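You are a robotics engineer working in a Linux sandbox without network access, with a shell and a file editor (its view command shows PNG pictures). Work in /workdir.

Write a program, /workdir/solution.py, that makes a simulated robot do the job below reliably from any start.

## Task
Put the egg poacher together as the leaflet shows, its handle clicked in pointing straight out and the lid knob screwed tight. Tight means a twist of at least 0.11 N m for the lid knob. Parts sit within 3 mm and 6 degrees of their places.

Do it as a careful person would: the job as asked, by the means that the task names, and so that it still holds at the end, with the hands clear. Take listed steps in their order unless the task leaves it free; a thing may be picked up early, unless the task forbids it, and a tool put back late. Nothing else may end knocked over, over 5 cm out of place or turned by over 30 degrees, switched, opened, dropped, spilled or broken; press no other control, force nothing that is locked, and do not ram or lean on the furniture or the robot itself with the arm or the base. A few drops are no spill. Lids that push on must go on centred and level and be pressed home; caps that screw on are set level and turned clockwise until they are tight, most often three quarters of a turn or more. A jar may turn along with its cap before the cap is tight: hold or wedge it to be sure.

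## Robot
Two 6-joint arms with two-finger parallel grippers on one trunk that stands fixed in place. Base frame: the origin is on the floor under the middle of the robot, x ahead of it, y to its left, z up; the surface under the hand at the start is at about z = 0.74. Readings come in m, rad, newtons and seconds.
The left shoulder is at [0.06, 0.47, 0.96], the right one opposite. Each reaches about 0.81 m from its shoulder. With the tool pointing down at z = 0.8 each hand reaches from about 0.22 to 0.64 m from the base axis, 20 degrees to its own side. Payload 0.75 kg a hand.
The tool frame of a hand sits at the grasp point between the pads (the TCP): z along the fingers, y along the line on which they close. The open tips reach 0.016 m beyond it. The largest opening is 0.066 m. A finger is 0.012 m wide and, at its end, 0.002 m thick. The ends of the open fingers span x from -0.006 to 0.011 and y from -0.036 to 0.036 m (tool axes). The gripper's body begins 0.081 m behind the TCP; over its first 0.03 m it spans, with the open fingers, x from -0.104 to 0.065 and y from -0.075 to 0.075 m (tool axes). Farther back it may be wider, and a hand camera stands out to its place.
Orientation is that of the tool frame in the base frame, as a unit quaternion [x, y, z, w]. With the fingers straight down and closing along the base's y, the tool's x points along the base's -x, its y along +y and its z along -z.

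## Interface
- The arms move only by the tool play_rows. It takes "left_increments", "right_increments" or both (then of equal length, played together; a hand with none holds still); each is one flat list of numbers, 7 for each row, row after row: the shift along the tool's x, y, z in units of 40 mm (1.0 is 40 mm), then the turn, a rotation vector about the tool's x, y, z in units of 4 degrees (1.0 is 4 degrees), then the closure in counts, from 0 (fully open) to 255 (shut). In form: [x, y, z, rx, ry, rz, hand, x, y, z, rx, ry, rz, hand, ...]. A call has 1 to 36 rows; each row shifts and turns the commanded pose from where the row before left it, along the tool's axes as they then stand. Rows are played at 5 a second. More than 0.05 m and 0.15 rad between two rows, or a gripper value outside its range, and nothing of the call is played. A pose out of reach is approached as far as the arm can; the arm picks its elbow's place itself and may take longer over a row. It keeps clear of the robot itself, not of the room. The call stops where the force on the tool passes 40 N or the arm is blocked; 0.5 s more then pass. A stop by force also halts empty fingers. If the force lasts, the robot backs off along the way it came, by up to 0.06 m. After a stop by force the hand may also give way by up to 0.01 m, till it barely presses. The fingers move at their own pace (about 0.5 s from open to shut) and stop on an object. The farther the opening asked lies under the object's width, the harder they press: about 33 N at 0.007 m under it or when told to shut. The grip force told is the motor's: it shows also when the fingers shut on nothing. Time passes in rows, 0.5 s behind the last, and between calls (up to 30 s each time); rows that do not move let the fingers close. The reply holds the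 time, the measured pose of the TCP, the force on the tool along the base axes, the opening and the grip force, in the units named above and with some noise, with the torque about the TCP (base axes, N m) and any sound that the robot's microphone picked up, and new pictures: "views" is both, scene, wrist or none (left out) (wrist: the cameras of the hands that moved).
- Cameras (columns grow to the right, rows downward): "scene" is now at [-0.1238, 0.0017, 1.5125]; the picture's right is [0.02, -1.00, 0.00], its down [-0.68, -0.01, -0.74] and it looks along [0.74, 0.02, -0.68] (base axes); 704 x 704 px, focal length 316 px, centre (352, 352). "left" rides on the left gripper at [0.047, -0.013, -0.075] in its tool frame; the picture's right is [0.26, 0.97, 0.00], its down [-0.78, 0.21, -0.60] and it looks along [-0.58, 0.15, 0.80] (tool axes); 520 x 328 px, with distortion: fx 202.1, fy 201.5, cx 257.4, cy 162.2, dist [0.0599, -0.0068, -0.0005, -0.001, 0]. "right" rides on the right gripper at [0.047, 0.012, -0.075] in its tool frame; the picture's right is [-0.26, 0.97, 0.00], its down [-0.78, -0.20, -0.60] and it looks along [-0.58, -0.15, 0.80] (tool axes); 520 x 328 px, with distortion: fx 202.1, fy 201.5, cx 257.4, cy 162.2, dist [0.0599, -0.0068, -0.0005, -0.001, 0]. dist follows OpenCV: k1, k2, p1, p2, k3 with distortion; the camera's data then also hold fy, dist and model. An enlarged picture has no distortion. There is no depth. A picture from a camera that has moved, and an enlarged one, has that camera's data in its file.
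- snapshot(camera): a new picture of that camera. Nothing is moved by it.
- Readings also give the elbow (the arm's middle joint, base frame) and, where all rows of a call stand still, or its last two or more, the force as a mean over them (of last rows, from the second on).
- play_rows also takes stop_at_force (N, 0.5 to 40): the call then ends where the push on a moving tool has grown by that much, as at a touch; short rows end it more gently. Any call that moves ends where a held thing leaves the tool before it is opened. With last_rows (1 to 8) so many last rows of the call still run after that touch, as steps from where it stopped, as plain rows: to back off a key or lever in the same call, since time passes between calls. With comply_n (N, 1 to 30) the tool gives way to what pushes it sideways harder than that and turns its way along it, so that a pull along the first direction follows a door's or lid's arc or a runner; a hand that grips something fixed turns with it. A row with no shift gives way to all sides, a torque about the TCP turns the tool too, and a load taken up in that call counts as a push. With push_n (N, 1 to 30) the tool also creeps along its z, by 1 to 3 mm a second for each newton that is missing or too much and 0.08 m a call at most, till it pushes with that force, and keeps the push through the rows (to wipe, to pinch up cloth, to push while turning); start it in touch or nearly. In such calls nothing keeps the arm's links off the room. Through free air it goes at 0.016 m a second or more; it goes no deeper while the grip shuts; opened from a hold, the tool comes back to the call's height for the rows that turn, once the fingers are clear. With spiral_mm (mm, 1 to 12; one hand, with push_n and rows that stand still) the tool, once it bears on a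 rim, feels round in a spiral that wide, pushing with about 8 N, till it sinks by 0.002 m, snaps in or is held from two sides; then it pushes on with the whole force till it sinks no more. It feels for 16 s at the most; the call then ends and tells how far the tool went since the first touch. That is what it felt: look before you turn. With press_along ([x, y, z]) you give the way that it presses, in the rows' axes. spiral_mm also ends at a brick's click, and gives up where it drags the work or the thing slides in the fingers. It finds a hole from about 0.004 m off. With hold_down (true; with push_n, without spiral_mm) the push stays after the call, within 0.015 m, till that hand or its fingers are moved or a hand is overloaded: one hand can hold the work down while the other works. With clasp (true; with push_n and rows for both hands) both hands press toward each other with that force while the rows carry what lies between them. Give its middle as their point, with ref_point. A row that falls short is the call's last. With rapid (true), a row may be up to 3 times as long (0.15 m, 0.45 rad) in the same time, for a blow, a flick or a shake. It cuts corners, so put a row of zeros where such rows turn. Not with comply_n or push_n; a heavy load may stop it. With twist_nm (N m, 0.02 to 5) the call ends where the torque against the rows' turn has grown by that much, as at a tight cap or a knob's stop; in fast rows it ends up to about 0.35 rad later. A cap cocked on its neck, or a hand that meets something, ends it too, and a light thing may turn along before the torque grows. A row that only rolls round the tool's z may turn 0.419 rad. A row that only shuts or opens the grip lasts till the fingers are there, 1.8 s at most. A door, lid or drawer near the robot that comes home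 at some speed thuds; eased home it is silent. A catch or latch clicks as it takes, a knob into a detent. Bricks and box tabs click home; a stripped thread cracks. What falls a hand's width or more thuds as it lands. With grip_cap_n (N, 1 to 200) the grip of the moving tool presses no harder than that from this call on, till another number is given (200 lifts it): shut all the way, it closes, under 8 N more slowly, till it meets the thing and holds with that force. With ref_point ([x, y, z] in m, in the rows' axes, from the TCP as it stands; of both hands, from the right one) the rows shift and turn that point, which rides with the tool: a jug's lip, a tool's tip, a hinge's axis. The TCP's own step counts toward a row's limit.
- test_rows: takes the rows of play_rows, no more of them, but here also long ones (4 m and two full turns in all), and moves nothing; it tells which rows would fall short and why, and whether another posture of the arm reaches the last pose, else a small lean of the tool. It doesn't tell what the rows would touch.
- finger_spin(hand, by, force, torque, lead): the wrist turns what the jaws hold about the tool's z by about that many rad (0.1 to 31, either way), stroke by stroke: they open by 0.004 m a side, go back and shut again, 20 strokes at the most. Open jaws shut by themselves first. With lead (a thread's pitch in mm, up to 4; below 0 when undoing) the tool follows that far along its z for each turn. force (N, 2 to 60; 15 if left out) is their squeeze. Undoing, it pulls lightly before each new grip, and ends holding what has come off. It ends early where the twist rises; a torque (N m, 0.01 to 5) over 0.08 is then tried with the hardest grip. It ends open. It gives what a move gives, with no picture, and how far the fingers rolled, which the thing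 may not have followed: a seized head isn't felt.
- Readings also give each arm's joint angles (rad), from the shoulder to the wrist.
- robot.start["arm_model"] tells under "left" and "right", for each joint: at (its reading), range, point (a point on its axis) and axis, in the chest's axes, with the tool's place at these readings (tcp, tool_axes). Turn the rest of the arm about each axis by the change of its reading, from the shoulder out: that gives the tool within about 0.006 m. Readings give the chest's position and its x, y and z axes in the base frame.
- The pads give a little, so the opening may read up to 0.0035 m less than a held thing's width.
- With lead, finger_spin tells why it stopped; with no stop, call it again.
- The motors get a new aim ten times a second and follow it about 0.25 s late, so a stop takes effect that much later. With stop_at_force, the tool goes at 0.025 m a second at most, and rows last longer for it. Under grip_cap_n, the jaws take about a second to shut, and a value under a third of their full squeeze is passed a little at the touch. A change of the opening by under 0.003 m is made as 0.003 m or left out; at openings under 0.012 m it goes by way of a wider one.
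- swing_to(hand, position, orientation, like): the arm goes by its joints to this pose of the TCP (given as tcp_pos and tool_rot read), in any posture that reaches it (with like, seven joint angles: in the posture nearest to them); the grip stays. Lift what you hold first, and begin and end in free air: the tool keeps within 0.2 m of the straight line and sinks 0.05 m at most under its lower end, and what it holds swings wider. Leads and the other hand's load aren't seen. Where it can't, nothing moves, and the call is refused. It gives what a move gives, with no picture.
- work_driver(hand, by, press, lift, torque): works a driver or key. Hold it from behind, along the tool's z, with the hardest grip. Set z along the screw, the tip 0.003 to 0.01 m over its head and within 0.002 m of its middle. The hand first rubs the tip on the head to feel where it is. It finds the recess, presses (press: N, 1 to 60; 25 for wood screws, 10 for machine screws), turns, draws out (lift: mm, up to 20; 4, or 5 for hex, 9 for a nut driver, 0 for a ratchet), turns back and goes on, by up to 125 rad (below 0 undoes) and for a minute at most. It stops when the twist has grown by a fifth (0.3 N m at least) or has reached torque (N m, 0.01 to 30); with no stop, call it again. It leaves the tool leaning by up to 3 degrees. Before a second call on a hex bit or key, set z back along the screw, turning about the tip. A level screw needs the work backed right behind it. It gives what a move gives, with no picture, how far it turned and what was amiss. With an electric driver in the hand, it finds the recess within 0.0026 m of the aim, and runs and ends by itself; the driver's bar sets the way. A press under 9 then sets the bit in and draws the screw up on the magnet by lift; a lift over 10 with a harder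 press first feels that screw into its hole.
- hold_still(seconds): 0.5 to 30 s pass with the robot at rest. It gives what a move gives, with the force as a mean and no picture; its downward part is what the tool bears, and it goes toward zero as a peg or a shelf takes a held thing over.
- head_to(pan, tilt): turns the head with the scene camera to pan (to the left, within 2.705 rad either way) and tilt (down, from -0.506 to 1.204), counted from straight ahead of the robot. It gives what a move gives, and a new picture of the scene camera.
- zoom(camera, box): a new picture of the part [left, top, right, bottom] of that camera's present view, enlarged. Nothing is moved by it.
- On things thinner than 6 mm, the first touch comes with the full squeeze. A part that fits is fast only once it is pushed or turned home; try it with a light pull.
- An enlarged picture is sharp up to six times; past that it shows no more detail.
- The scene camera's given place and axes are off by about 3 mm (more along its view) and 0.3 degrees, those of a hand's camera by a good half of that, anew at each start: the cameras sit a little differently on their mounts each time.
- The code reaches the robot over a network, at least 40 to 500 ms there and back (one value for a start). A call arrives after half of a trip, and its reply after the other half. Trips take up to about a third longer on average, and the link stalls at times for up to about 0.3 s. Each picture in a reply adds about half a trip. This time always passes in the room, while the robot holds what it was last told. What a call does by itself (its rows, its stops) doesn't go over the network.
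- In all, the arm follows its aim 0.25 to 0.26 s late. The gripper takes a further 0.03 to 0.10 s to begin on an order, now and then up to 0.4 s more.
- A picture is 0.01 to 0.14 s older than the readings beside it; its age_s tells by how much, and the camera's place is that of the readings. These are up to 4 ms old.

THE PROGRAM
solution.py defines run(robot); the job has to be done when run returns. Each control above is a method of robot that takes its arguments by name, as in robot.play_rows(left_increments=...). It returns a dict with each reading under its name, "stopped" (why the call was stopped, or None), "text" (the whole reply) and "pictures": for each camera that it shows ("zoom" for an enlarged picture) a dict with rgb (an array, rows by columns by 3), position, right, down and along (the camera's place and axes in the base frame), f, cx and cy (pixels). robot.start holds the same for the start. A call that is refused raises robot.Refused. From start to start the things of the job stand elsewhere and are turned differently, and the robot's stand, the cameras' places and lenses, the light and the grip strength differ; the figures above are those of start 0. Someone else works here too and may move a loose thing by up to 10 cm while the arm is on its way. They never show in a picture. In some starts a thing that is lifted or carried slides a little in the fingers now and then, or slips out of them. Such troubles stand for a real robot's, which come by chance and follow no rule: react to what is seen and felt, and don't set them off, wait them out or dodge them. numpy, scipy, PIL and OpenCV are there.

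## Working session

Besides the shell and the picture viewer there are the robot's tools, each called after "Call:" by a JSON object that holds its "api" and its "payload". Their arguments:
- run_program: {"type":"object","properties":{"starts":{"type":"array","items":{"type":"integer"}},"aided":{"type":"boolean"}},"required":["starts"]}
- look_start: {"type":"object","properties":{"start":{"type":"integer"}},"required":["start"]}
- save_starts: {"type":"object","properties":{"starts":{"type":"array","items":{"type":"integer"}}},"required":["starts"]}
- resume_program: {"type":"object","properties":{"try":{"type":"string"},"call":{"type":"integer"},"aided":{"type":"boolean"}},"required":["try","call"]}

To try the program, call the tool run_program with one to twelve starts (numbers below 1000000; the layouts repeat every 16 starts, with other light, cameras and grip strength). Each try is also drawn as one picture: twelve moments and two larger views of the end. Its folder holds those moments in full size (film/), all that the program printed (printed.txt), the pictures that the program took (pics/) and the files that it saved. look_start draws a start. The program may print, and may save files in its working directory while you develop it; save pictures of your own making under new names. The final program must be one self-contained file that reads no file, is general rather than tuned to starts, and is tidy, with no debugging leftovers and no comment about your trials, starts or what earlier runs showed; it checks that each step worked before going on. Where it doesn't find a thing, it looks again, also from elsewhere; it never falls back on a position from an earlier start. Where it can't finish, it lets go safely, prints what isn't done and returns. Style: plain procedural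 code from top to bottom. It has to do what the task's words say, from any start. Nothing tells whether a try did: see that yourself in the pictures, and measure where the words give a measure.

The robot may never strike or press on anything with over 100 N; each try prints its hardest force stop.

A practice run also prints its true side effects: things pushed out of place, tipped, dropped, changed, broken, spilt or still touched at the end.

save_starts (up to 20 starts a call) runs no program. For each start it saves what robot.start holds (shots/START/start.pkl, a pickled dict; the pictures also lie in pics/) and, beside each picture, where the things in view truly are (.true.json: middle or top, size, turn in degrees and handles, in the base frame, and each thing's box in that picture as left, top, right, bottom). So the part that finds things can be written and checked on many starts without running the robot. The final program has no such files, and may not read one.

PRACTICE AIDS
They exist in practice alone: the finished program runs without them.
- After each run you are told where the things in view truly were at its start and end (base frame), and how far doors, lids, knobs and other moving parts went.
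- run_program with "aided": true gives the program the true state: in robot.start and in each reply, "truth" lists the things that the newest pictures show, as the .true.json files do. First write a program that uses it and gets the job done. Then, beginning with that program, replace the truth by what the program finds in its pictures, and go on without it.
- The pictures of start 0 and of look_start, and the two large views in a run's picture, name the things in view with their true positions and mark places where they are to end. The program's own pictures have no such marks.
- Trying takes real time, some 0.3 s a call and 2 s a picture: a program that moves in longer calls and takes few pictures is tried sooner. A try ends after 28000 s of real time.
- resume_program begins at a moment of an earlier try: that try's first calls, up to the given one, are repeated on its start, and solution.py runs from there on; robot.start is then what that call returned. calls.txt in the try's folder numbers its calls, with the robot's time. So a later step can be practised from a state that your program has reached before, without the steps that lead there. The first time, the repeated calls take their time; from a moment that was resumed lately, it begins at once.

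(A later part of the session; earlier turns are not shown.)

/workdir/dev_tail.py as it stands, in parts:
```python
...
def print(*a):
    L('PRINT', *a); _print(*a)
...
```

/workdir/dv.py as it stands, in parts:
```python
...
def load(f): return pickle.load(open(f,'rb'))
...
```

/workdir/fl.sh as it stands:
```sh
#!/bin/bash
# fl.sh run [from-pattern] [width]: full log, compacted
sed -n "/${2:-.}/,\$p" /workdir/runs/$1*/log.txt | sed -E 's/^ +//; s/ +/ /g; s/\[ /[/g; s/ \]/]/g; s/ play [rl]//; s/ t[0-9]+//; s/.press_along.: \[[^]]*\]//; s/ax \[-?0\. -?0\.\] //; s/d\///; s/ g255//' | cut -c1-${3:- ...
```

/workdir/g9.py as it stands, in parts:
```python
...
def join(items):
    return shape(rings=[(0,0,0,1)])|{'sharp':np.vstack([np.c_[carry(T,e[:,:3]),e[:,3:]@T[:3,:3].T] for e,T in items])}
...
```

```bash
cd /workdir; ./fl.sh 022_start2 "095_load_cup3" 230 | grep -v '^> \(sight\|lower\|is_in\|check_seat\|track_pan\|spot_pan\|examine\|let_go\)' | awk '/^#/ {if ($0 !~ /stopped|left the|heard|slid/) next} {print}' | head -90
```

```text
095_load_cup3 score 0.58 grasp changed [-7.3 -0. 0.3] [0. -4.4 0.1]
096_spot_pan score 0.58 0.59 [0.4 -0.3 0.]
097_load_cup3 score 0.66 grasp changed [2.6 0.1 5.7] [-0.1 5.9 0.4]
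short [-0.4 -0.2 -0.3]
> sink right 0.0320
098_load_cup3 score 0.76 grasp changed [0.3 -0.1 -0.7] [-0. 0.4 0.1]
off seat False [-1. 0. 11.1 0. 0.3 0.]
> miss [486.4 -222. 773.4] yaw -45.1 ax [0. 0.]
099_spot_pan score 0.58 0.59 [0.3 -0.3 0.]
miss [-4.9 -0.1 0.] cup[0.491, -0.148, 0.795]y45.0t0 cup[0.487, -0.222, 0.805]y-46.0t1 cup[0.416, -0.148, 0.795]y134.0t0 cup[0.415, -0.221, 0.795]y-137.0t0 pan[0.454, -0.197, 0.781]y-92.0t0
100_load_cup3 score 0.70 grasp changed [-0.1 -0. 0.4] [-0. -0.1 0.]
short [-0.3 0. -0.1]
> sink right 0.0320
off seat True [2. -0.4 0.2 0.3 0.3 0.7]
> survey
STATE 576 real 846s
pan [451.3 -181.8 752.7] yaw -91.9 0.70 
101_sits_cup4 score 0.91 True [-0.5 -0.5 0. 0.1 -0. 1.4]
102_sits_cup2 score 0.88 True [-1. -0.5 -0.1 -0. 0.2 0.1]
103_sits_cup1 score 0.88 True [0.2 0.1 -0. -0. -0.1 2.6]
104_sits_cup3 score 0.90 True [-0. -0.2 -0. 0.1 -0. 0.8]
> put_on lid
> fetch lid
105_see_pan score 0.66 [450.8 -181.8 751.3] yaw -91.3 moved [-0.5 -0. -1.5] [0. 0. 0.6] lean [1.2 -2.2]
106_see_pan score 0.68 [451.6 -181.6 751.8] yaw -91.3 moved [0.9 0.2 0.5] [0. 0. 0.1] lean [0.9 -2.2]
> take_hold right lid 
107_see_lid score 0.68 [600.5 -440.6 748.4] yaw 0.1 moved [0.8 -2.9 -3.4] [0. 0. -0.1] lean [0.8 -2.]
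108_see_lid score 0.75 [599.6 -441.2 752.3] yaw -0.3 moved [-0.8 -0.6 3.9] [0. 0. -0.4] lean [0.8 -2.3]
short [-0. -0.6 1.]
#597 n7 d[-8.5 -0.3 55.3] -> [590.3 -441.8 851.6] yaw 13.9 ax [1.1 -2.1] F[2.6 0.4 0.5] M[0.05 0.15 -0.01] op 0.0 stopped in row 7 (right hand): the held thing left the tool; the commanded pose is now the measured one stopped in r
PRINT Mishap: the right hand was stopped: stopped in row 7 (right hand): the held thing left the tool; the commanded pose is now the measured one
> clear_hands
> survey
STATE 600 real 881s
pan [451.6 -181.9 752.6] yaw -92.3 0.74 
109_sits_cup4 score 0.92 True [-0.5 -0.5 0. 0.1 -0. 1.4]
110_sits_cup2 score 0.89 True [-1. -0.5 -0.1 -0. 0.1 0.2]
111_sits_cup1 score 0.90 True [0.2 0.2 -0. 0. -0.1 2.6]
112_sits_cup3 score 0.90 True [-0. -0.2 -0. 0.1 -0. 0.8]
113_exam_lid score 0.86 [588.9 -439.1 751.9] yaw -0.8 ax [-0.2 0.1] 0.86
> put_on lid
> fetch lid
114_see_pan score 0.68 [451.6 -181.4 751.7] yaw -91.2 moved [0.1 0.5 -0.9] [0. 0. 1.2] lean [0.9 -2.3]
115_see_pan score 0.69 [451.9 -181.1 752.3] yaw -91.4 moved [0.2 0.3 0.5] [0. 0. -0.3] lean [0.7 -2.2]
> take_hold right lid 
116_see_lid score 0.70 [590.4 -441.9 748.5] yaw -0.9 moved [1.5 -2.8 -3.4] [0. 0. -0.1] lean [0.4 -1.9]
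117_see_lid score 0.78 [589.1 -442.4 752.6] yaw -1.6 moved [-1.2 -0.5 4.1] [0. 0. -0.7] lean [0.7 -2.2]
short [0.1 -0. 1.]
118_load_lid score 0.64 grasp changed [-1.1 -0. 0.2] [-0.2 -1.1 -0.1]
#625 n16 d[-103.2 276. 65.6] -> [560.5 -390.6 919.9] yaw 16.1 ax [-0.7 -1.8] F[2.9 0.7 2.] M[-0.08 0.1 0.04] op 0.0 stopped in row 5 (right hand): the held thing left the tool; the commanded pose is now the measured one heard: thu
PRINT Mishap: the right hand was stopped: stopped in row 5 (right hand): the held thing left the tool; the commanded pose is now the measured one
> clear_hands
> survey
STATE 628 real 925s
pan [451.7 -181.8 752.6] yaw -92.5 0.75 
119_sits_cup4 score 0.91 True [-0.4 -0.4 0. 0.1 -0. 1.3]
120_sits_cup2 score 0.89 True [-1. -0.4 -0.1 -0. 0.1 0.1]
121_sits_cup1 score 0.89 True [0.3 0.2 -0.1 0. -0.1 2.6]
122_sits_cup3 score 0.90 True [-0. -0.1 -0. 0. -0. 0.8]
123_exam_lid score 0.85 [571. -443.7 752.] yaw -0.3 ax [-0.2 0.] 0.85
> put_on lid
> fetch lid
124_see_pan score 0.70 [451.6 -181.5 752.] yaw -91.1 moved [-0.1 0.3 -0.6] [0. 0. 1.3] lean [0.8 -2.3]
125_see_pan score 0.70 [452. -181. 752.4] yaw -91.1 moved [0.4 0.5 0.5] [0. 0. 0.] lean [0.7 -2.2]
> take_hold right lid 
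126_see_lid score 0.67 [572.6 -446.4 748.4] yaw -0.1 moved [1.6 -2.7 -3.6] [0. 0. 0.1] lean [0.4 -2.]
127_see_lid score 0.78 [571.2 -447.1 752.3] yaw 0.5 moved [-1.3 -0.7 4.] [0. 0. 0.6] lean [0.7 -2.2]
short [0.7 -0.4 0.3]
128_load_lid score 0.67 grasp changed [-11.9 -0.1 -1.3] [-0.1 -14.8 -0.5]
129_spot_pan score 0.58 0.61 [2. 0.1 0.]
130_load_lid score 0.64 grasp changed [0.1 -0.1 -0.] [-0.1 -0. -0.1]
short [0.3 0.1 -0.1]
> sink right 0.0190
off seat True [1.3 -0.6 1. 0.6 -0.4 0.3]
> survey
STATE 677 real 1025s
pan [453. -180.7 752.6] yaw -90.6 0.70 
131_sits_lid score 0.75 True [0. -0. 0. -0.1 -0.2 0.4]
> put_on knob
> fetch knob
132_see_lid score 0.65 [453.3 -179.7 802.8] yaw 14.9 moved [0.3 1. -0.8] [0. 0. 0.1] lean [0.2 -1.9]
133_see_lid score 0.64 [454.9 -178.3 802.9] yaw 14.7 moved [1.6 1.3 0.1] [0. 0. -0.2] lean [-0.6 -1.8]
> take_hold right knob 
134_see_knob score 0.64 [353.5 -290.2 740.9] yaw -0.5 moved [1.5 0.1 -0.6] [0. 0. 0.3] lean [-0.6 -1.8]
135_see_knob score 0.50 [353.7 -290.4 740.7] yaw -0.1 moved [0.2 -0.2 -0.2] [0. 0. 0.4] lean [-0.6 -1.8]
short [1.2 -0.2 1.1]
136_load_knob score 0.51 grasp changed [1. -0. -0.3] [-0. 0.1 0.1]
137_spot_pan score 0.44 0.44 [0.2 -0.8 -0.]
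138_load_knob score 0.54 grasp changed [-0.3 -0.1 0.4] [0. -0.6 -0.]
short [-0.4 -0.2 -2.2]
```

```bash
cd /workdir; ./fl.sh 022_start2 "> tighten_knob" 150 | head -75 | sed -E 's/ ax \[[^]]*\]//; s/ M\[[^]]*\]//'
```

```text
> tighten_knob
#716 n20 d[0. 0. 0.] -> [456. -181.6 889.2] yaw -84.0 F[-3.1 -3.5 6.3] op 40.3 {'push_n': 4, , 'twist_nm': 0.08} 
#717 n2 d[0. 0. 6.] -> [455.9 -181.7 889.4] yaw -84.2 F[-4.1 -3. -2.] op 40.3 
#718 n4 d[0. 0. 0.] g39 -> [455.9 -182.2 889.8] yaw -84.7 F[-3.6 -2.7 -0.7] op 56.1 
#719 n12 d[0. 0. 0.] g39 -> [456. -182.1 890.6] yaw 155.0 F[1.3 0.8 1.] op 56.1 
#720 n4 d[0. 0. 0.] -> [456.2 -181.8 890.6] yaw 155.4 F[1. 1.5 0.1] op 40.3 
#721 n36 d[0. 0. 0.] -> [456.1 -180.4 889.4] yaw -84.3 F[-2.8 -2.7 10.7] op 40.3 {'push_n': 4, , 'twist_nm': 0.08} 
#722 n2 d[0. 0. 6.] -> [455.9 -180.4 889.5] yaw -84.5 F[-5.2 -3.7 0.7] op 40.3 
#723 n4 d[0. 0. 0.] g39 -> [455.6 -180.6 888.5] yaw -84.6 F[-5.9 -4.6 -0.3] op 56.1 
#724 n12 d[0. 0. 0.] g39 -> [455.2 -181.2 888.3] yaw 154.9 F[-4.4 -3.5 -0.1] op 56.1 
#725 n4 d[0. 0. 0.] -> [455.6 -181.1 888.3] yaw 155.2 F[-0.5 0.1 3.8] op 40.6 
#726 n36 d[0. 0. 0.] -> [456.7 -180.9 887.] yaw -83.8 F[-1.1 -2.4 8.2] op 40.6 {'push_n': 4, , 'twist_nm': 0.08} 
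#727 n2 d[0. 0. 6.] -> [456.4 -181.1 887.2] yaw -84.2 F[-3.7 -3.4 -0.1] op 40.6 
#728 n4 d[0. 0. 0.] g39 -> [455.8 -181.5 888.6] yaw -84.2 F[-5.1 -3.9 -0.5] op 55.4 
#729 n12 d[0. 0. 0.] g39 -> [456.3 -180.9 888.4] yaw 155.2 F[-1.2 -0.3 1.6] op 55.4 
#730 n4 d[0. 0. 0.] -> [456.6 -180.9 888.4] yaw 155.5 F[2.4 0.8 3.7] op 40.3 
#731 n36 d[0. 0. 0.] -> [456.9 -179.9 887.1] yaw -84.1 F[1. -0.7 11.7] op 40.3 {'push_n': 4, , 'twist_nm': 0.08} 
#732 n2 d[0. -0. 6.] -> [456.8 -180. 887.2] yaw -84.1 F[-1.1 -1. 0.8] op 40.3 
#733 n4 d[0. 0. 0.] g39 -> [455.7 -180.7 887.4] yaw -84.3 F[-2.9 -2. -1.1] op 56.1 
#734 n12 d[0. 0. 0.] g39 -> [456.4 -180.5 888.5] yaw 155.2 F[-3.7 -3.3 0.1] op 56.1 
#735 n4 d[0. 0. 0.] -> [456.3 -180.4 888.5] yaw 155.3 F[-1.6 -1.8 1.7] op 40.3 
#736 n36 d[0. 0. 0.] -> [457. -180.1 887.] yaw -84.0 F[-0.7 -0.4 10.3] op 40.3 {'push_n': 4, , 'twist_nm': 0.08} 
#737 n2 d[0. -0. 6.] -> [456.9 -180.2 887.1] yaw -84.0 F[-1.7 -0.9 1.7] op 40.3 
#738 n4 d[0. 0. 0.] g39 -> [456.5 -180.4 887.] yaw -84.0 F[-2.8 -1.9 0.1] op 56.4 
#739 n12 d[0. 0. 0.] g39 -> [455.8 -180.7 887.] yaw 155.0 F[0. 1.1 2.3] op 56.4 
#740 n4 d[0. 0. 0.] -> [456.1 -180.4 886.9] yaw 155.4 F[2.2 2.3 7.1] op 40.3 
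#741 n36 d[0. 0. 0.] -> [457.1 -180.3 886.1] yaw -84.2 F[1.1 0. 5.9] op 40.3 {'push_n': 4, , 'twist_nm': 0.08} 
#742 n2 d[0. 0. 6.] -> [456.3 -180.8 886.3] yaw -84.3 F[-3. -2.2 -0.4] op 40.3 
#743 n4 d[0. 0. 0.] g39 -> [454.4 -182. 886.7] yaw -84.2 F[-5.1 -3.1 -0.9] op 55.4 
#744 n12 d[0. 0. 0.] g39 -> [455.2 -180.6 887.9] yaw 155.4 F[-1.6 -2.1 -0.3] op 55.4 
#745 n4 d[0. 0. 0.] -> [455.1 -180.7 887.9] yaw 155.6 F[1. 0.8 2.7] op 40.3 
#746 n36 d[0. 0. 0.] -> [456.9 -179.7 887.3] yaw 57.6 F[0.7 0.4 1.1] op 39.9 {'push_n': 4, , 'twist_nm': 0.08} stoppe
#747 n2 d[0. 0. 6.] -> [455.5 -180.5 888.] yaw 58.4 F[-2.5 -1.2 -6.2] op 39.9 
#748 n4 d[0. 0. 0.] g39 -> [456.4 -180.8 889.1] yaw 58.4 F[-2.3 -1.6 -1.3] op 56.1 
#749 n12 d[0. 0. 0.] g39 -> [457.5 -180. 892.] yaw 28.7 F[2.9 2.3 -0.3] op 56.1 
#750 n4 d[0. 0. 0.] -> [457.4 -180. 892.] yaw 28.7 F[2.4 1.2 -0.4] op 40.3 
#751 n6 d[0. 0. 0.] -> [459.1 -178.8 891.7] yaw 28.7 F[0.9 1. 11.9] op 40.3 {'push_n': 10, } 
#752 n36 d[0. 0. 0.] -> [459.3 -179.6 891.9] yaw 16.5 F[-1.4 -0.9 2.7] op 40.3 {'push_n': 10, , 'twist_nm': 0.17} s
#753 n2 d[0. 0. 6.] -> [458.3 -180.2 892.1] yaw 16.9 F[-4.3 -1.3 -4.1] op 40.3 
#754 n4 d[0. 0. 0.] g39 -> [458.3 -180.7 892.5] yaw 16.9 F[-1.4 -1.3 -2.1] op 56.4 
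#755 n12 d[0. 0. 0.] g39 -> [459.3 -180.1 895.2] yaw 46.6 F[-4.2 -2.9 -2.] op 56.4 
#756 n4 d[0. 0. 0.] -> [458.2 -179. 895.4] yaw 46.9 F[-1. 0.2 0.1] op 39.9 
#757 n6 d[0. 0. 0.] -> [460. -178.3 895.1] yaw 46.9 F[-3.7 -2.5 12.4] op 39.9 {'push_n': 10, } 
#758 n36 d[0. 0. 0.] -> [460.1 -178.2 895.2] yaw 41.7 F[2.4 1.2 4.3] op 39.9 {'push_n': 10, , 'twist_nm': 0.17} sto
#759 n2 d[0. 0. 6.] -> [458.2 -179.3 895.3] yaw 41.9 F[-2.1 -1.5 -4.8] op 39.9 
#760 n4 d[0. 0. 0.] g39 -> [459.4 -179.2 897.4] yaw 42.1 F[-3.5 -2.4 -3.] op 56.1 
#761 n12 d[0. 0. 0.] g39 -> [459.7 -179.1 898.1] yaw 42.1 F[-0.1 -0.7 -0.9] op 56.1 
#762 n4 d[0. 0. 0.] -> [459.5 -179. 898.4] yaw 42.1 F[-3.4 -2.3 0.2] op 39.9 
PRINT Mishap: the right hand has lost its grip on the knob
> clear_hands
> let_go right
#763 n2 d[0. 0. 5.] -> [458.8 -179.1 900.5] yaw 42.0 F[1.9 1.7 -4.5] op 39.9 
#764 n4 d[0. 0. 0.] g39 -> [458.9 -179. 900.8] yaw 42.0 F[2.1 2. -1.5] op 56.1 
#765 n9 d[5. 3.1 67.3] g39 -> [462.2 -176.6 961.1] yaw 42.3 F[0.7 0.9 -4.2] op 56.1 
> survey
STATE 765 real 1506s
#766 n18 d[-371.5 -277.3 69.2] g0 -> [217.5 -577. 1044.6] yaw 0.1 F[0.6 0.4 -3.8] op 66.0 
> track_pan 
pan [455.2 -181.4 752.7] yaw -90.8 0.71 
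> check_seat knob
140_sits_knob score 0.77 True [0.1 -0.1 0. -0.1 0.1 0.3]
> take_hold right knob 
#769 n23 d[62.6 441.3 -114.8] g0 -> [457.6 -189.3 947.7] yaw 44.2 F[-6.2 -4.6 -0.9] op 66.0 
> sight right knob
141_see_knob score 0.69 [455.8 -181.9 858.6] yaw 0.6 moved [0.6 -0.8 -0.1] [0. 0. 0.8] lean [-0.1 -2.]
#771 n4 d[0.2 9.1 -23.1] g0 -> [461.4 -181.2 929.8] yaw 45.0 F[1.8 1.7 2.5] op 66.0 
> sight right knob
142_see_knob score 0.61 [455.3 -182.2 859.5] yaw 0.5 moved [-0.4 -0.4 0.9] [0. 0. -0.1] lean [0.6 -2.2]
#773 n4 d[0. 0. 0.] g35 -> [460.7 -180.8 927.4] yaw 45.3 F[-2.7 -1.4 0.4] op 57.1 
> lower right [455.3 -182.2 885.5] yaw 90.0 
#774 n3 d[-2.3 0.6 -12.] g35 -> [457.8 -179.6 914.] yaw 45.2 F[2.9 2.2 1.6] op 57.1 
#775 n3 d[-0.6 -1.1 -8.6] g35 -> [455.6 -179.9 904.4] yaw 45.1 F[1.7 1.8 1.4] op 57.1 
#776 n2 d[0.9 -1.3 -5.7] g35 -> [456.3 -179.8 901.4] yaw 45.2 F[0.9 0.9 2.5] op 57.1 
#777 n2 d[0.1 -1.5 -4.8] g35 -> [456. -180.3 897.1] yaw 44.9 F[1.1 0.8 2.5] op 57.1 
#778 n2 d[-0. -1. -3.5] g35 -> [455.9 -180.9 894.5] yaw 44.9 F[1. 1.4 2.2] op 57.1 
```

```bash
cd /workdir; ./fl.sh 022_start3 "> click_in_handle" 190 | grep -v '^> \(sight\|lower\|is_in\|check_seat\|track_pan\|spot_pan\|examine\|let_go\)' | awk '/^#/ {if ($0 !~ /stopped|left the|heard|slid|push_n/) next} {print}' | head -90
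```

```text
> click_in_handle
> put_on handle
> fetch handle
013_see_pan score 0.69 [454.6 -176.5 750.7] yaw -92.4 moved [5.4 8.1 0.4] [0. 0. -0.6] lean [1.2 -1.5]
014_see_pan score 0.72 [455.2 -176.7 750.8] yaw -92.5 moved [0.6 -0.1 0.2] [0. 0. -0.1] lean [1.2 -1.6]
> take_hold right handle 
015_see_handle score 0.89 [423.4 -319.9 757.4] yaw -90.9 moved [0.2 11.5 5.7] [0. 0. -0.8] lean [1.2 -1.6]
016_see_handle score 0.69 [423.2 -320.4 758.2] yaw -91.0 moved [-0.3 -0.5 0.7] [0. 0. -0.1] lean [1.2 -1.6]
short [-0.9 -0.1 -1.1]
017_load_handle score 0.66 grasp changed [0.3 -1.1 -0.2] [0.2 -0.7 -0.5]
018_spot_pan score 0.71 0.71 [0.2 -0.1 -0.]
019_load_handle score 0.75 grasp changed [0.2 0.2 -0.2] [0.2 0.2 -0.3]
short [0.1 -0.2 -0.3]
> sink right 0.0244
off seat True [0. -0.5 2.2 0.1 -0.4 0.1]
off seat True [0. -0.5 2.2 0.1 -0.4 0.1]
#81 n8 d[0. 0. 0.] -> [450.1 -291.6 805.] yaw 85.8 ax [-0.7 -1.4] F[-0.6 -1.1 15.4] M[-0.1 0.38 -0.01] op 21.5 {'push_n': 14, } 
#82 n8 d[0. 0. 0.] -> [450.1 -291.9 804.1] yaw 85.8 ax [-0.7 -1.4] F[-7.1 -4.5 20.7] M[0. 0.22 0.04] op 21.5 {'push_n': 20, } 
#83 n8 d[0. 0. 0.] -> [450.3 -291.9 804.1] yaw 85.8 ax [-0.7 -1.4] F[-9.7 -5.7 26.6] M[-0.04 0.43 0.1] op 21.5 {'push_n': 25, } 
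#84 n8 d[0. 0. 0.] -> [451.2 -291.8 804.1] yaw 86.5 ax [-0.9 -1.5] F[-10. -5.5 33.] M[-0.14 0.68 0.19] op 21.5 {'push_n': 30, } 
#85 n8 d[0. 0. 0.] -> [451.3 -291.7 804.1] yaw 86.5 ax [-0.9 -1.5] F[-9.6 -5.6 32.1] M[-0.2 0.65 0.2] op 21.5 {'push_n': 30, } 
PRINT Mishap: the handle does not click in
> clear_hands
020_load_handle score 0.77 grasp changed [-0.1 0.2 -0.2] [0.1 -0.8 0.2]
> set_down right [586.9 -243.9 752.] yaw -45.0 ax [0. 0.]
021_load_handle score 0.79 grasp changed [-0. -0. -0.1] [0.3 -0.3 -0.2]
short [-0.7 -0.4 -2.3]
> sink right 0.0240
> survey
STATE 107 real 199s
022_exam_pan score 0.67 [445.1 -187.4 749.3] yaw -95.6 0.67
023_exam_pan score 0.38 [411.7 -182.1 759.4] yaw -82.3 0.38
024_exam_pan score 0.32 [747.7 173.4 733.1] yaw -83.9 0.32
025_exam_handle score 0.85 [576.3 -252. 751.8] yaw -44.1 ax [4.5 -3.6] 0.85
> click_in_handle
> put_on handle
> fetch handle
026_see_pan score 0.71 [450.3 -179.1 749.8] yaw -95.3 moved [5.2 8.3 0.5] [0. 0. 0.4] lean [1.1 -1.7]
027_see_pan score 0.73 [450.5 -179.3 750.2] yaw -95.3 moved [0.2 -0.2 0.4] [0. 0. -0.] lean [1.1 -1.7]
> take_hold right handle 
028_see_handle score 0.80 [582.9 -243.1 750.8] yaw -45.1 ax [4.2 -4.3] moved [6.5 8.9 -1.1] [0.6 -0.2 -1.] lean [1.1 -1.7]
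029_see_handle score 0.82 [583.9 -244.3 753.7] yaw -44.2 ax [3.1 -4.] moved [1. -1.2 2.9] [-0.3 -1.2 0.8] lean [1.1 -1.7]
short [-1.4 -0.5 -2.2]
030_load_handle score 0.76 grasp changed [0.8 -0.4 -1.5] [-0.2 -0.9 -0.2]
031_spot_pan score 0.71 0.71 [-0. -0.2 0.]
032_load_handle score 0.74 grasp changed [0. -0.1 0.1] [-0.1 0.2 0.2]
short [0.3 0.1 -0.1]
> sink right 0.0244
off seat True [-0.4 -0.9 2.9 0.2 -0.3 0.1]
off seat True [-0.4 -0.9 2.9 0.2 -0.3 0.1]
#156 n8 d[0. 0. 0.] -> [439.3 -292.7 806.] yaw 83.7 ax [-1.3 -1.1] F[-0.8 -0.1 15.5] M[-0.18 0.39 0.03] op 21.5 {'push_n': 14, } 
#157 n8 d[0. 0. 0.] -> [439.7 -293. 805.3] yaw 83.7 ax [-1.2 -1.2] F[-3.1 -2.3 19.] M[-0.16 0.27 0.05] op 21.5 {'push_n': 20, } heard: snap
> survey
STATE 160 real 292s
pan [443.9 -187.9 749.3] yaw -94.8 0.68 
033_sits_handle score 0.76 True [-0.3 0.3 -0. 0.4 0.3 0.6]
> shift insert
> take_hold left insert 
034_see_insert score 0.82 [652.7 231.8 752.4] yaw 84.0 moved [1.8 5.2 3.7] [0. 0. -2.4] lean [0.4 -3.]
035_see_insert score 0.85 [653.4 232.7 752.2] yaw 83.9 moved [0.7 0.9 -0.2] [0. 0. -0.1] lean [0.2 -3.]
short [-0.4 -0.5 -0.6]
#178 n7 d[-8. 3. 55.2] -> [640.2 236.8 818.9] yaw -37.8 ax [-15.4 8.8] F[-1.1 1.2 -0.4] M[-0.04 -0.04 0.04] op 0.0 stopped in row 7 (left hand): the held thing left the tool; the commanded p
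PRINT Mishap: the left hand was stopped: stopped in row 7 (left hand): the held thing left the tool; the commanded pose is now the measured one
> clear_hands
> survey
STATE 181 real 323s
pan [444. -188. 749.3] yaw -94.9 0.69 
036_sits_handle score 0.76 True [0.1 0.5 -0. 0.8 0.1 0.9]
037_exam_insert score 0.89 [636.2 230.7 748.8] yaw -5.6 ax [0.1 0.1] 0.89
> shift insert
> take_hold left insert 
038_see_insert score 0.86 [638.9 236.1 752.5] yaw -7.9 moved [2.7 5.4 3.7] [0. 0. -2.3] lean [0.2 -3.]
039_see_insert score 0.84 [639.3 237. 752.4] yaw -8.1 moved [0.4 0.9 -0.1] [0. 0. -0.1] lean [0.2 -2.9]
short [-1. 0.8 -4.1]
PRINT Mishap: the left hand does not get down to the insert
> clear_hands
> survey
STATE 200 real 350s
pan [444. -188. 749.3] yaw -95.1 0.68 
040_sits_handle score 0.74 True [0.5 -0.6 -0. 0.2 -0.4 0.7]
> shift insert
> take_hold left insert 
041_see_insert score 0.86 [638.8 236. 752.4] yaw -8.0 moved [2.5 5.3 3.6] [0. 0. -2.4] lean [0.2 -2.9]
042_see_insert score 0.84 [639.3 237.1 752.4] yaw -8.1 moved [0.6 1.1 -0.] [0. 0. -0.1] lean [0.2 -2.9]
short [0.1 -0.6 -0.3]
043_load_insert score 0.83 grasp changed [-1.1 0.3 0.8] [-0.3 -1.5 0.4]
> set_down left [435. 44. 752.] yaw -15.0 ax [0. 0.]
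044_load_insert score 0.81 grasp changed [0.1 0.1 -0.1] [0.1 -0.1 0.1]
short [-0.7 0.5 -1.6]
> sink left 0.0240
```

```bash
cd /workdir; grep -n heard runs/022_start*/log.txt | sed -E 's/ +/ /g' | awk '{print $1,$2,$3,$(NF-2),$(NF-1),$NF}'; ./fl.sh 022_start3 "019_load_handle" 200 | head -34 | cut -c1-150; ./fl.sh 022_start3 "032_load_handle" 200 | head -28 | cut -c1-150
```

```text
runs/022_start1/log.txt:203: #138 t208 0.9333810609805824]} heard: snap
runs/022_start2/log.txt:226: #156 t225 0.9812567733960579]} heard: snap
runs/022_start2/log.txt:937: #625 t899 the measured one
runs/022_start3/log.txt:230: #157 t241 0.9998706051814684]} heard: snap
019_load_handle score 0.75 grasp changed [0.2 0.2 -0.2] [0.2 0.2 -0.3]
> lower right [449.5 -291.1 819.5] yaw 6.1 ax [-0.4 -0.4] 
#64 n3 d[0.5 0.9 -12.] -> [455.1 -288.7 873.7] yaw 85.9 ax [0. -1.2] F[-4.6 -1.6 0.8] M[-0.08 0.13 0.07] op 21.5 
#65 n3 d[-0.9 -0.3 -12.] -> [457.7 -287.4 865.1] yaw 85.9 ax [-0.6 -1.5] F[0.2 0. 2.2] M[-0.06 0.14 -0.02] op 21.5 
#66 n3 d[-4.3 -1.9 -12.] -> [453.5 -288.4 853.1] yaw 85.9 ax [-0.2 -1.6] F[0.4 0.7 0.8] M[-0.03 0.13 0.03] op 21.5 
#67 n3 d[-1.4 -1.5 -10.1] -> [450.9 -290.1 842.2] yaw 85.9 ax [-0.1 -1.4] F[1.2 1.1 2.2] M[0.04 0.16 -0.03] op 21.5 
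#68 n2 d[0.2 -0.3 -6.8] -> [451.2 -290.7 836.5] yaw 85.8 ax [-0.1 -1.2] F[1. 0.4 1.7] M[0.05 0.11 0.01] op 21.5 
#69 n2 d[-0.4 0.1 -5.1] -> [450.9 -290.7 831.8] yaw 85.8 ax [-0.2 -1.1] F[0.1 0.8 2.] M[0.02 0.17 -0.01] op 21.5 
#70 n2 d[-0.5 -0. -3.7] -> [450.6 -290.9 828.4] yaw 85.8 ax [-0.2 -1.1] F[1.2 0.1 1.5] M[-0.02 0.14 -0.01] op 21.5 
#71 n2 d[-0.4 0. -2.7] -> [450.4 -291.1 824.3] yaw 85.8 ax [-0.1 -1.2] F[0.1 0.3 1.9] M[0.03 0.13 -0.02] op 21.5 
#72 n2 d[-0.6 0. -2.5] -> [449.4 -291.6 821.4] yaw 85.8 ax [-0.1 -1.2] F[1.2 0.1 0.4] M[-0.02 0.17 0.01] op 21.5 
#73 n2 d[-0.1 0.3 -2.5] -> [449.6 -291.3 819.2] yaw 85.8 ax [-0. -1.1] F[0.3 0.2 1.3] M[0. 0.14 -0.04] op 21.5 
short [0.1 -0.2 -0.3]
> sink right 0.0244
#74 n2 d[-0.3 -0.1 -2.5] -> [449.8 -291.1 816.9] yaw 85.8 ax [-0.2 -1.1] F[0.8 0.1 2.3] M[0.05 0.15 0.02] op 21.5 
#75 n2 d[-0.3 -0.1 -2.5] -> [450.4 -291.2 815.4] yaw 85.8 ax [-0.4 -1.3] F[1.3 -0.7 4.6] M[0. 0.12 0.02] op 21.5 
#76 n2 d[-0.3 -0.1 -2.5] -> [451.2 -291.3 814.7] yaw 85.9 ax [-0.7 -1.3] F[1.9 -0.7 5.5] M[0.01 0.11 0.] op 21.5 
#77 n2 d[-0.3 -0.1 -2.5] -> [450.1 -291.7 810.6] yaw 85.8 ax [-0.5 -1.3] F[1.6 0.7 2.1] M[-0.03 0.09 0.05] op 21.5 
#78 n2 d[-0.3 -0.1 -2.5] -> [449.7 -291.6 809.] yaw 85.8 ax [-0.5 -1.3] F[2.5 0. 2.6] M[0.01 0.06 0.02] op 21.5 
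#79 n2 d[-0.3 -0.1 -2.5] -> [449.2 -291.8 805.8] yaw 85.8 ax [-0.5 -1.3] F[2.3 -0.1 4.2] M[0.14 0.08 0.04] op 21.5 
#80 n2 d[-0.3 -0.1 -2.5] -> [449.3 -291.7 805.3] yaw 85.8 ax [-0.5 -1.3] F[1.6 -0.6 7.5] M[-0.07 0.49 0.03] op 21.5 
> is_in [450.1 -293.8 773.4] yaw -92.5 ax [0. 0.]
off seat True [0. -0.5 2.2 0.1 -0.4 0.1]
> is_in [450.1 -293.8 773.4] yaw -92.5 ax [0. 0.]
off seat True [0. -0.5 2.2 0.1 -0.4 0.1]
#81 n8 d[0. 0. 0.] -> [450.1 -291.6 805.] yaw 85.8 ax [-0.7 -1.4] F[-0.6 -1.1 15.4] M[-0.1 0.38 -0.01] op 21.5 {'push_n': 14, } 
#82 n8 d[0. 0. 0.] -> [450.1 -291.9 804.1] yaw 85.8 ax [-0.7 -1.4] F[-7.1 -4.5 20.7] M[0. 0.22 0.04] op 21.5 {'push_n': 20, } 
#83 n8 d[0. 0. 0.] -> [450.3 -291.9 804.1] yaw 85.8 ax [-0.7 -1.4] F[-9.7 -5.7 26.6] M[-0.04 0.43 0.1] op 21.5 {'push_n': 25, } 
#84 n8 d[0. 0. 0.] -> [451.2 -291.8 804.1] yaw 86.5 ax [-0.9 -1.5] F[-10. -5.5 33.] M[-0.14 0.68 0.19] op 21.5 {'push_n': 30, } 
#85 n8 d[0. 0. 0.] -> [451.3 -291.7 804.1] yaw 86.5 ax [-0.9 -1.5] F[-9.6 -5.6 32.1] M[-0.2 0.65 0.2] op 21.5 {'push_n': 30, } 
PRINT Mishap: the handle does not click in
> clear_hands
#86 n7 d[2.5 0.9 49.9] -> [440.9 -293.2 824.] yaw 86.0 ax [1.9 -0.6] F[0.7 0.1 -5.] M[0.09 -0.12 0.01] op 21.5 
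#87 n5 d[9.6 1.2 30.4] -> [450. -291.7 853.6] yaw 86.8 ax [-0.5 -1.8] F[0.2 0.7 -4.6] M[0.16 -0.15 -0.06] op 21.5 
032_load_handle score 0.74 grasp changed [0. -0.1 0.1] [-0.1 0.2 0.2]
> lower right [439.4 -291.9 819.9] yaw 129.6 ax [0.2 -0.7] 
#138 n3 d[-3.3 -0.8 -12.] -> [446.9 -289.5 878.5] yaw 83.5 ax [-1.7 -1.2] F[3.7 1.6 0.6] M[0.04 0.17 -0.01] op 21.5 
#139 n3 d[-2.4 0. -12.] -> [445.8 -288.3 872.6] yaw 84.1 ax [-1.4 -1.4] F[0.5 0.7 1.9] M[-0.06 0.09 -0.01] op 21.5 
#140 n3 d[-2. -1.4 -12.] -> [443.3 -289.6 859.6] yaw 84.1 ax [-0.9 -1.3] F[1. 0.4 1.9] M[-0.03 0.13 0.] op 21.5 
#141 n3 d[-1. -0.8 -11.9] -> [441.7 -290.4 849.] yaw 83.7 ax [-0.4 -1.] F[0.7 0.6 1.9] M[-0.03 0.09 0.01] op 21.5 
#142 n3 d[-0.1 -0.4 -8.7] -> [441.7 -290.6 839.4] yaw 83.7 ax [-0.8 -1.2] F[1. 0.8 2.1] M[0.02 0.13 -0.01] op 21.5 
#143 n2 d[-0.9 -0.6 -5.8] -> [438.9 -291.8 832.1] yaw 83.7 ax [-0.3 -0.9] F[-3.1 -1.6 0.1] M[0.12 -0.16 -0.01] op 21.5 
#144 n2 d[0.9 0.2 -3.7] -> [439.7 -291.2 828.2] yaw 83.7 ax [-0.3 -0.9] F[-0.9 0.1 1.4] M[0. 0.11 -0.04] op 21.5 
#145 n2 d[0.2 -0.3 -2.5] -> [440.6 -291.6 826.] yaw 83.7 ax [-0.4 -1.] F[-0.7 1.1 2.] M[0.01 0.15 -0.01] op 21.5 
#146 n2 d[-0.6 -0.1 -2.5] -> [440.8 -291.5 823.8] yaw 83.7 ax [-0.5 -0.9] F[-1.1 -0.7 1.3] M[0.01 0.13 -0.01] op 21.5 
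#147 n2 d[-1. -0.2 -2.5] -> [441.6 -291. 822.2] yaw 83.7 ax [-0.6 -1.] F[1.1 0.4 2.] M[0.01 0.19 -0.05] op 21.5 
#148 n2 d[-1.6 -0.6 -2.5] -> [439.7 -291.8 819.8] yaw 83.7 ax [-0.6 -1.] F[0.4 0.5 2.] M[-0.03 0.14 0.01] op 21.5 
short [0.3 0.1 -0.1]
> sink right 0.0244
#149 n2 d[-0.3 -0.1 -2.5] -> [439.2 -292.3 818.5] yaw 83.7 ax [-0.6 -1.] F[1.1 0.6 1.3] M[0. 0.14 0.] op 21.5 
#150 n2 d[-0.3 -0.1 -2.5] -> [439.9 -292.1 816.3] yaw 83.7 ax [-1. -1.2] F[1.5 -1.3 4.] M[0.04 0.13 -0.02] op 21.5 
#151 n2 d[-0.3 -0.1 -2.5] -> [440.2 -292.4 814.1] yaw 83.7 ax [-1. -1.1] F[2.8 1.4 2.6] M[-0.02 0.08 -0.01] op 21.5 
#152 n2 d[-0.3 -0.1 -2.5] -> [439.7 -292.5 810.9] yaw 83.7 ax [-1. -1.1] F[2.5 0.7 2.1] M[-0.04 0.05 0.] op 21.5 
#153 n2 d[-0.3 -0.1 -2.5] -> [438.9 -292.8 808.7] yaw 83.7 ax [-1. -1.2] F[1.8 1.8 2.6] M[-0.04 0.1 0.07] op 21.5 
#154 n2 d[-0.3 -0.1 -2.5] -> [438.5 -293. 806.7] yaw 83.7 ax [-0.9 -1.1] F[1. 0. 5.9] M[-0.2 0.46 0.02] op 21.5 
#155 n2 d[-0.3 -0.1 -2.5] -> [438.8 -292.9 806.4] yaw 83.7 ax [-1. -1.1] F[0.7 -0.6 12.3] M[-0.28 0.53 0.] op 21.5 
> is_in [439.7 -296.1 772.8] yaw -95.3 ax [0. 0.]
off seat True [-0.4 -0.9 2.9 0.2 -0.3 0.1]
> is_in [439.7 -296.1 772.8] yaw -95.3 ax [0. 0.]
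off seat True [-0.4 -0.9 2.9 0.2 -0.3 0.1]
#156 n8 d[0. 0. 0.] -> [439.3 -292.7 806.] yaw 83.7 ax [-1.3 -1.1] F[-0.8 -0.1 15.5] M[-0.18 0.39 0.03] op 21.5 {'push_n': 14, } 
#157 n8 d[0. 0. 0.] -> [439.7 -293. 805.3] yaw 83.7 ax [-1.2 -1.2] F[-3.1 -2.3 19.] M[-0.16 0.27 0.05] op 21.5 {'push_n': 20, } heard: snap
```

```bash
cd /workdir; cat > tr.py <<'E'
import pickle,sys,glob
run=sys.argv[1]; names=sys.argv[2].split(',')
for n in sys.argv[3:]:
    f=glob.glob(f'/workdir/runs/{run}/d/{int(n):03d}_*.pkl')[0]
    d=pickle.load(open(f,'rb'))
    print(f.split('/')[-1],' '.join(f"{t['name'].split()[-1]}{t['centre']}y{t['yaw']}t{t['tilt']}" for t in d['truth'] or [] if t['name'].split()[-1] in names))
E
python3 tr.py 022_start3 pan,handle 14 17 18 19 20 22 27 31 32 33; python3 tr.py 022_start2 pan,handle 25 29 30 31; python3 - <<'E'
import pickle
d=pickle.load(open('/workdir/runs/022_start3/d/033_sits_handle.pkl','rb'))
for t in d['truth']: print(t)
E
```

```text
014_see_pan.pkl handle[0.425, -0.388, 0.775]y-90.0t0 pan[0.456, -0.19, 0.781]y-92.0t0
017_load_handle.pkl handle[0.413, -0.393, 0.822]y-89.0t1 pan[0.456, -0.19, 0.781]y-92.0t0
018_spot_pan.pkl handle[0.454, -0.36, 0.872]y-91.0t1 pan[0.456, -0.19, 0.781]y-92.0t0
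019_load_handle.pkl handle[0.454, -0.36, 0.872]y-91.0t1 pan[0.456, -0.19, 0.781]y-92.0t0
020_load_handle.pkl handle[0.45, -0.362, 0.839]y-91.0t1 pan[0.45, -0.192, 0.781]y-95.0t0
022_exam_pan.pkl handle[0.634, -0.291, 0.762]y-44.0t5
027_see_pan.pkl handle[0.634, -0.291, 0.762]y-44.0t5 pan[0.45, -0.192, 0.781]y-95.0t0
031_spot_pan.pkl handle[0.443, -0.36, 0.869]y-95.0t1 pan[0.45, -0.192, 0.781]y-95.0t0
032_load_handle.pkl handle[0.443, -0.36, 0.869]y-95.0t1 pan[0.45, -0.192, 0.781]y-95.0t0
033_sits_handle.pkl handle[0.434, -0.364, 0.791]y-95.0t0
025_see_pan.pkl handle[0.425, -0.388, 0.775]y-90.0t0 pan[0.459, -0.193, 0.781]y-91.0t0
029_spot_pan.pkl handle[0.461, -0.365, 0.87]y-90.0t1 pan[0.459, -0.193, 0.781]y-91.0t0
030_load_handle.pkl handle[0.461, -0.365, 0.87]y-90.0t1 pan[0.459, -0.193, 0.781]y-91.0t0
031_sits_handle.pkl handle[0.455, -0.365, 0.791]y-90.0t0
{'name': 'poacher insert', 'centre': [0.656, 0.236, 0.766], 'size': [0.194, 0.194, 0.029], 'yaw': 177.0, 'tilt': 0, 'foot_top_z': [0.752, 0.781]}
{'name': 'poaching cup', 'centre': [0.478, 0.309, 0.774], 'size': [0.063, 0.063, 0.044], 'yaw': -173.0, 'tilt': 0, 'foot_top_z': [0.752, 0.796]}
{'name': 'poaching cup', 'centre': [0.449, 0.209, 0.774], 'size': [0.063, 0.063, 0.044], 'yaw': -21.0, 'tilt': 0, 'foot_top_z': [0.752, 0.796]}
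{'name': 'poaching cup', 'centre': [0.327, 0.18, 0.762], 'size': [0.063, 0.063, 0.044], 'yaw': 150.0, 'tilt': 0, 'foot_top_z': [0.74, 0.784]}
{'name': 'poaching cup', 'centre': [0.341, -0.3, 0.762], 'size': [0.063, 0.063, 0.044], 'yaw': -136.0, 'tilt': 0, 'foot_top_z': [0.74, 0.784]}
{'name': 'glass poacher lid', 'centre': [0.687, -0.49, 0.782], 'size': [0.205, 0.205, 0.066], 'yaw': -62.0, 'tilt': 6, 'foot_top_z': [0.736, 0.829]}
{'name': 'lid knob', 'centre': [0.352, -0.067, 0.754], 'size': [0.042, 0.042, 0.028], 'yaw': -166.0, 'tilt': 0, 'foot_top_z': [0.74, 0.768]}
{'name': 'pan handle', 'centre': [0.434, -0.364, 0.791], 'size': [0.157, 0.028, 0.032], 'yaw': -95.0, 'tilt': 0, 'foot_top_z': [0.775, 0.807]}
{'name': 'pepper pot', 'centre': [0.305, -0.805, 0.773], 'size': [0.038, 0.038, 0.066], 'yaw': -90.0, 'tilt': 0, 'foot_top_z': [0.74, 0.806]}
```

```bash
cd /workdir; ls runs/022_start3 runs/022_start3/film | head -40; cat runs/022_start3/printed.txt; sed -n 78,90p runs/022_start3/calls.txt | cut -c1-220
```

```text
runs/022_start3:
calls.pkl
calls.txt
d
film
film.png
log.txt
pics
printed.txt
solution.py

runs/022_start3/film:
00_0s.png
01_40s.png
02_90s.png
03_127s.png
04_214s.png
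05_300s.png
06_463s.png
07_638s.png
08_787s.png
09_920s.png
10_1142s.png
11_1323s.png
Mishap: the handle does not click in
Mishap: the left hand was stopped: stopped in row 7 (left hand): the held thing left the tool; the commanded pose is now the measured one
Mishap: the left hand does not get down to the insert
Mishap: the right hand does not get down to the insert
Mishap: the right hand has lost its grip on the knob
The egg poacher is put together.
78 115.8 s play_rows
79 117.0 s play_rows
80 118.1 s play_rows
81 120.4 s play_rows
82 122.8 s play_rows
83 125.1 s play_rows
84 127.4 s play_rows
85 129.8 s play_rows
86 131.9 s play_rows
87 133.6 s play_rows
88 133.9 s zoom
89 138.3 s play_rows
90 138.6 s zoom
```

```bash
cd /workdir; grep -n "Mishap" runs/022_start1/log.txt | head -5; grep -B22 "does not get down" runs/022_start1/log.txt | head -48 | sed -E 's/^ +//; s/ +/ /g; s/\[ /[/g; s/ \]/]/g; s/ play [rl]//; s/ t[0-9]+//; s/ M\[[^]]*\]//' | cut -c1-140
```

```text
99:PRINT Mishap: the right hand has missed the pan
446:PRINT Mishap: the right hand does not get down to the cup 1
486:PRINT Mishap: the right hand does not get down to the cup 1
783:PRINT Mishap: the cup 3 is not where it was
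811:PRINT Mishap: the cup 3 is not where it was
d/051_see_insert score 0.71 [472.5 -145.3 792.4] yaw -0.2 ax [0. 0.] moved [-3.5 -6.6 1.2] [0. 0. -1.4] lean [-0.4 -0.4]
#288 n4 d[1.1 6.7 -25.6] g0 -> [383.5 -120.7 881.9] yaw 45.9 ax [0. -0.4] F[1.5 0.8 2.3] op 66.0 
> sight right insert
d/052_see_insert score 0.69 [471.8 -145.4 792.4] yaw -0.4 ax [0. 0.] moved [-0.7 -0.1 -0.] [0. 0. -0.2] lean [-0.3 -0.4]
> take_hold right cup 1 
#290 n19 d[77.1 124.6 -35.2] g0 -> [356.3 33.2 843.] yaw -29.7 ax [-0.1 -0.7] F[-4.8 -8.2 0.4] op 66.0 
> sight right cup 1
d/053_see_cup1 score 0.82 [339.7 10.9 739.6] yaw 55.3 ax [0. 0.] moved [-2.5 -2.9 3.] [0. 0. -4.5] lean [-0.3 -0.4]
#292 n3 d[4.3 0.8 -17.] g0 -> [358.8 37.2 825.] yaw -34.7 ax [0.4 -0.4] F[-7.4 -12. 0.2] op 66.0 
> sight right cup 1
d/054_see_cup1 score 0.80 [340.1 11.1 739.9] yaw 55.5 ax [0. 0.] moved [0.4 0.1 0.3] [0. 0. 0.2] lean [-0.2 -0.4]
#294 n4 d[0. 0. 0.] g181 -> [359. 37.3 825.] yaw -34.7 ax [0.4 -0.4] F[-5.5 -8.4 1.4] op 19.1 
> lower right [359.7 32.5 786.4] yaw 0.0 ax [0. -0.] 
#295 n3 d[2.1 -1.8 -11.6] g181 -> [361.7 37.1 817.6] yaw -34.7 ax [0.2 -0.9] F[1.2 3. 3.3] op 19.1 
#296 n3 d[-0.6 -2.3 -9.3] g181 -> [360.7 34.1 807.6] yaw -34.6 ax [0.5 -0.] F[-0.2 0.6 1.7] op 19.1 
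#297 n2 d[-0.1 -0.1 -6.4] g181 -> [361.1 34.2 801.9] yaw -34.6 ax [0.5 0.1] F[-1.2 -1.8 1.5] op 19.1 
#298 n2 d[-0.6 -0.5 -4.7] g181 -> [361.4 34.6 797.2] yaw -34.6 ax [0.5 -0.] F[1.2 2.3 2.2] op 19.1 
#299 n2 d[-0.9 -1. -3.2] g181 -> [360.8 33.5 792.7] yaw -34.6 ax [0.5 0.1] F[1. 3.8 1.3] op 19.1 
#300 n2 d[-0.6 -0.5 -2.5] g181 -> [360.3 32.5 788.5] yaw -34.7 ax [0.5 0.2] F[2. 3.9 1.] op 19.1 
#301 n2 d[-0.4 -0.1 -2.5] g181 -> [360.3 32.5 788.] yaw -34.7 ax [0.5 0.2] F[-0.1 -1.3 2.3] op 19.1 
#302 n2 d[-0.5 -0.1 -2.5] g181 -> [359. 30.3 779.9] yaw -34.7 ax [0.6 0.3] F[3.7 7.2 0.7] op 19.1 
short [-0.7 -2.2 -6.5]
PRINT Mishap: the right hand does not get down to the cup 1
--
#311 n4 d[-0. 8.6 -24.4] g0 -> [383.5 -120.5 879.1] yaw 46.3 ax [-0.2 -0.3] F[2.1 1.3 1.8] op 66.0 
> sight right insert
d/057_see_insert score 0.71 [471.7 -145.6 792.2] yaw -0.4 ax [0. 0.] moved [-0.1 0. 0.2] [0. 0. -0.1] lean [-0.1 -0.3]
> take_hold right cup 1 
#313 n19 d[77.3 124.6 -30.6] g0 -> [359.2 37.3 848.1] yaw -29.5 ax [-0.4 -1.3] F[-1.6 -1.5 1.7] op 66.0 
> sight right cup 1
d/058_see_cup1 score 0.81 [339.4 11.2 739.7] yaw 55.5 ax [0. 0.] moved [-2.8 -2.6 3.] [0. 0. -4.3] lean [-0.1 -0.3]
#315 n4 d[0.7 -3. -22.] g0 -> [358.4 35.2 825.1] yaw -34.8 ax [0.4 0.1] F[-0.6 -0.6 2.1] op 66.0 
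> sight right cup 1
d/059_see_cup1 score 0.81 [340. 10.9 739.7] yaw 56.2 ax [0. 0.] moved [0.6 -0.3 0.1] [0. 0. 0.7] lean [-0. -0.4]
#317 n4 d[0. 0. 0.] g181 -> [358.6 35.6 824.6] yaw -34.8 ax [0.3 0.] F[-0.2 0.1 1.2] op 19.0 
> lower right [359.4 32.6 786.2] yaw 0.0 ax [0. -0.] 
#318 n3 d[2.1 -0.3 -11.5] g181 -> [358.9 36. 810.8] yaw -34.2 ax [0.5 0.2] F[2.5 4.8 1.6] op 19.0 
#319 n2 d[1.3 -1.5 -7.4] g181 -> [360.8 34.8 804.1] yaw -34.2 ax [0.4 0.] F[2.9 4.9 1.8] op 19.0 
#320 n2 d[-0.6 -0.9 -5.4] g181 -> [358.6 31.6 792.5] yaw -33.6 ax [0.6 0.3] F[5.1 8.5 -0.8] op 19.0 
#321 n2 d[0.7 0.9 -2.5] g181 -> [358.7 31.7 792.3] yaw -33.6 ax [0.6 0.3] F[-3.1 -4.7 0.5] op 19.0 
#322 n2 d[0.6 0.8 -2.5] g181 -> [359.9 33.3 793.8] yaw -33.6 ax [0.4 -0.1] F[-1.8 -2.9 1.5] op 19.0 
#323 n2 d[-0.2 -0.2 -2.5] g181 -> [359.9 33.6 793.4] yaw -33.6 ax [0.4 -0.1] F[-3.5 -5.8 2.7] op 19.0 
#324 n2 d[-0.2 -0.4 -2.5] g181 -> [360.2 33.5 790.5] yaw -33.6 ax [0.4 -0.1] F[-4.1 -5.4 2.2] op 19.0 
#325 n2 d[-0.5 -0.5 -2.5] g181 -> [360.9 34.9 789.8] yaw -33.6 ax [0.1 -0.6] F[0.9 2.9 2.2] op 19.0 
#326 n2 d[-1.1 -1.6 -2.5] g181 -> [358.8 31.4 780.9] yaw -33.6 ax [0.4 -0.1] F[3.8 5.5 0.5] op 19.0 
short [-0.6 -1.2 -5.3]
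PRINT Mishap: the right hand does not get down to the cup 1
```

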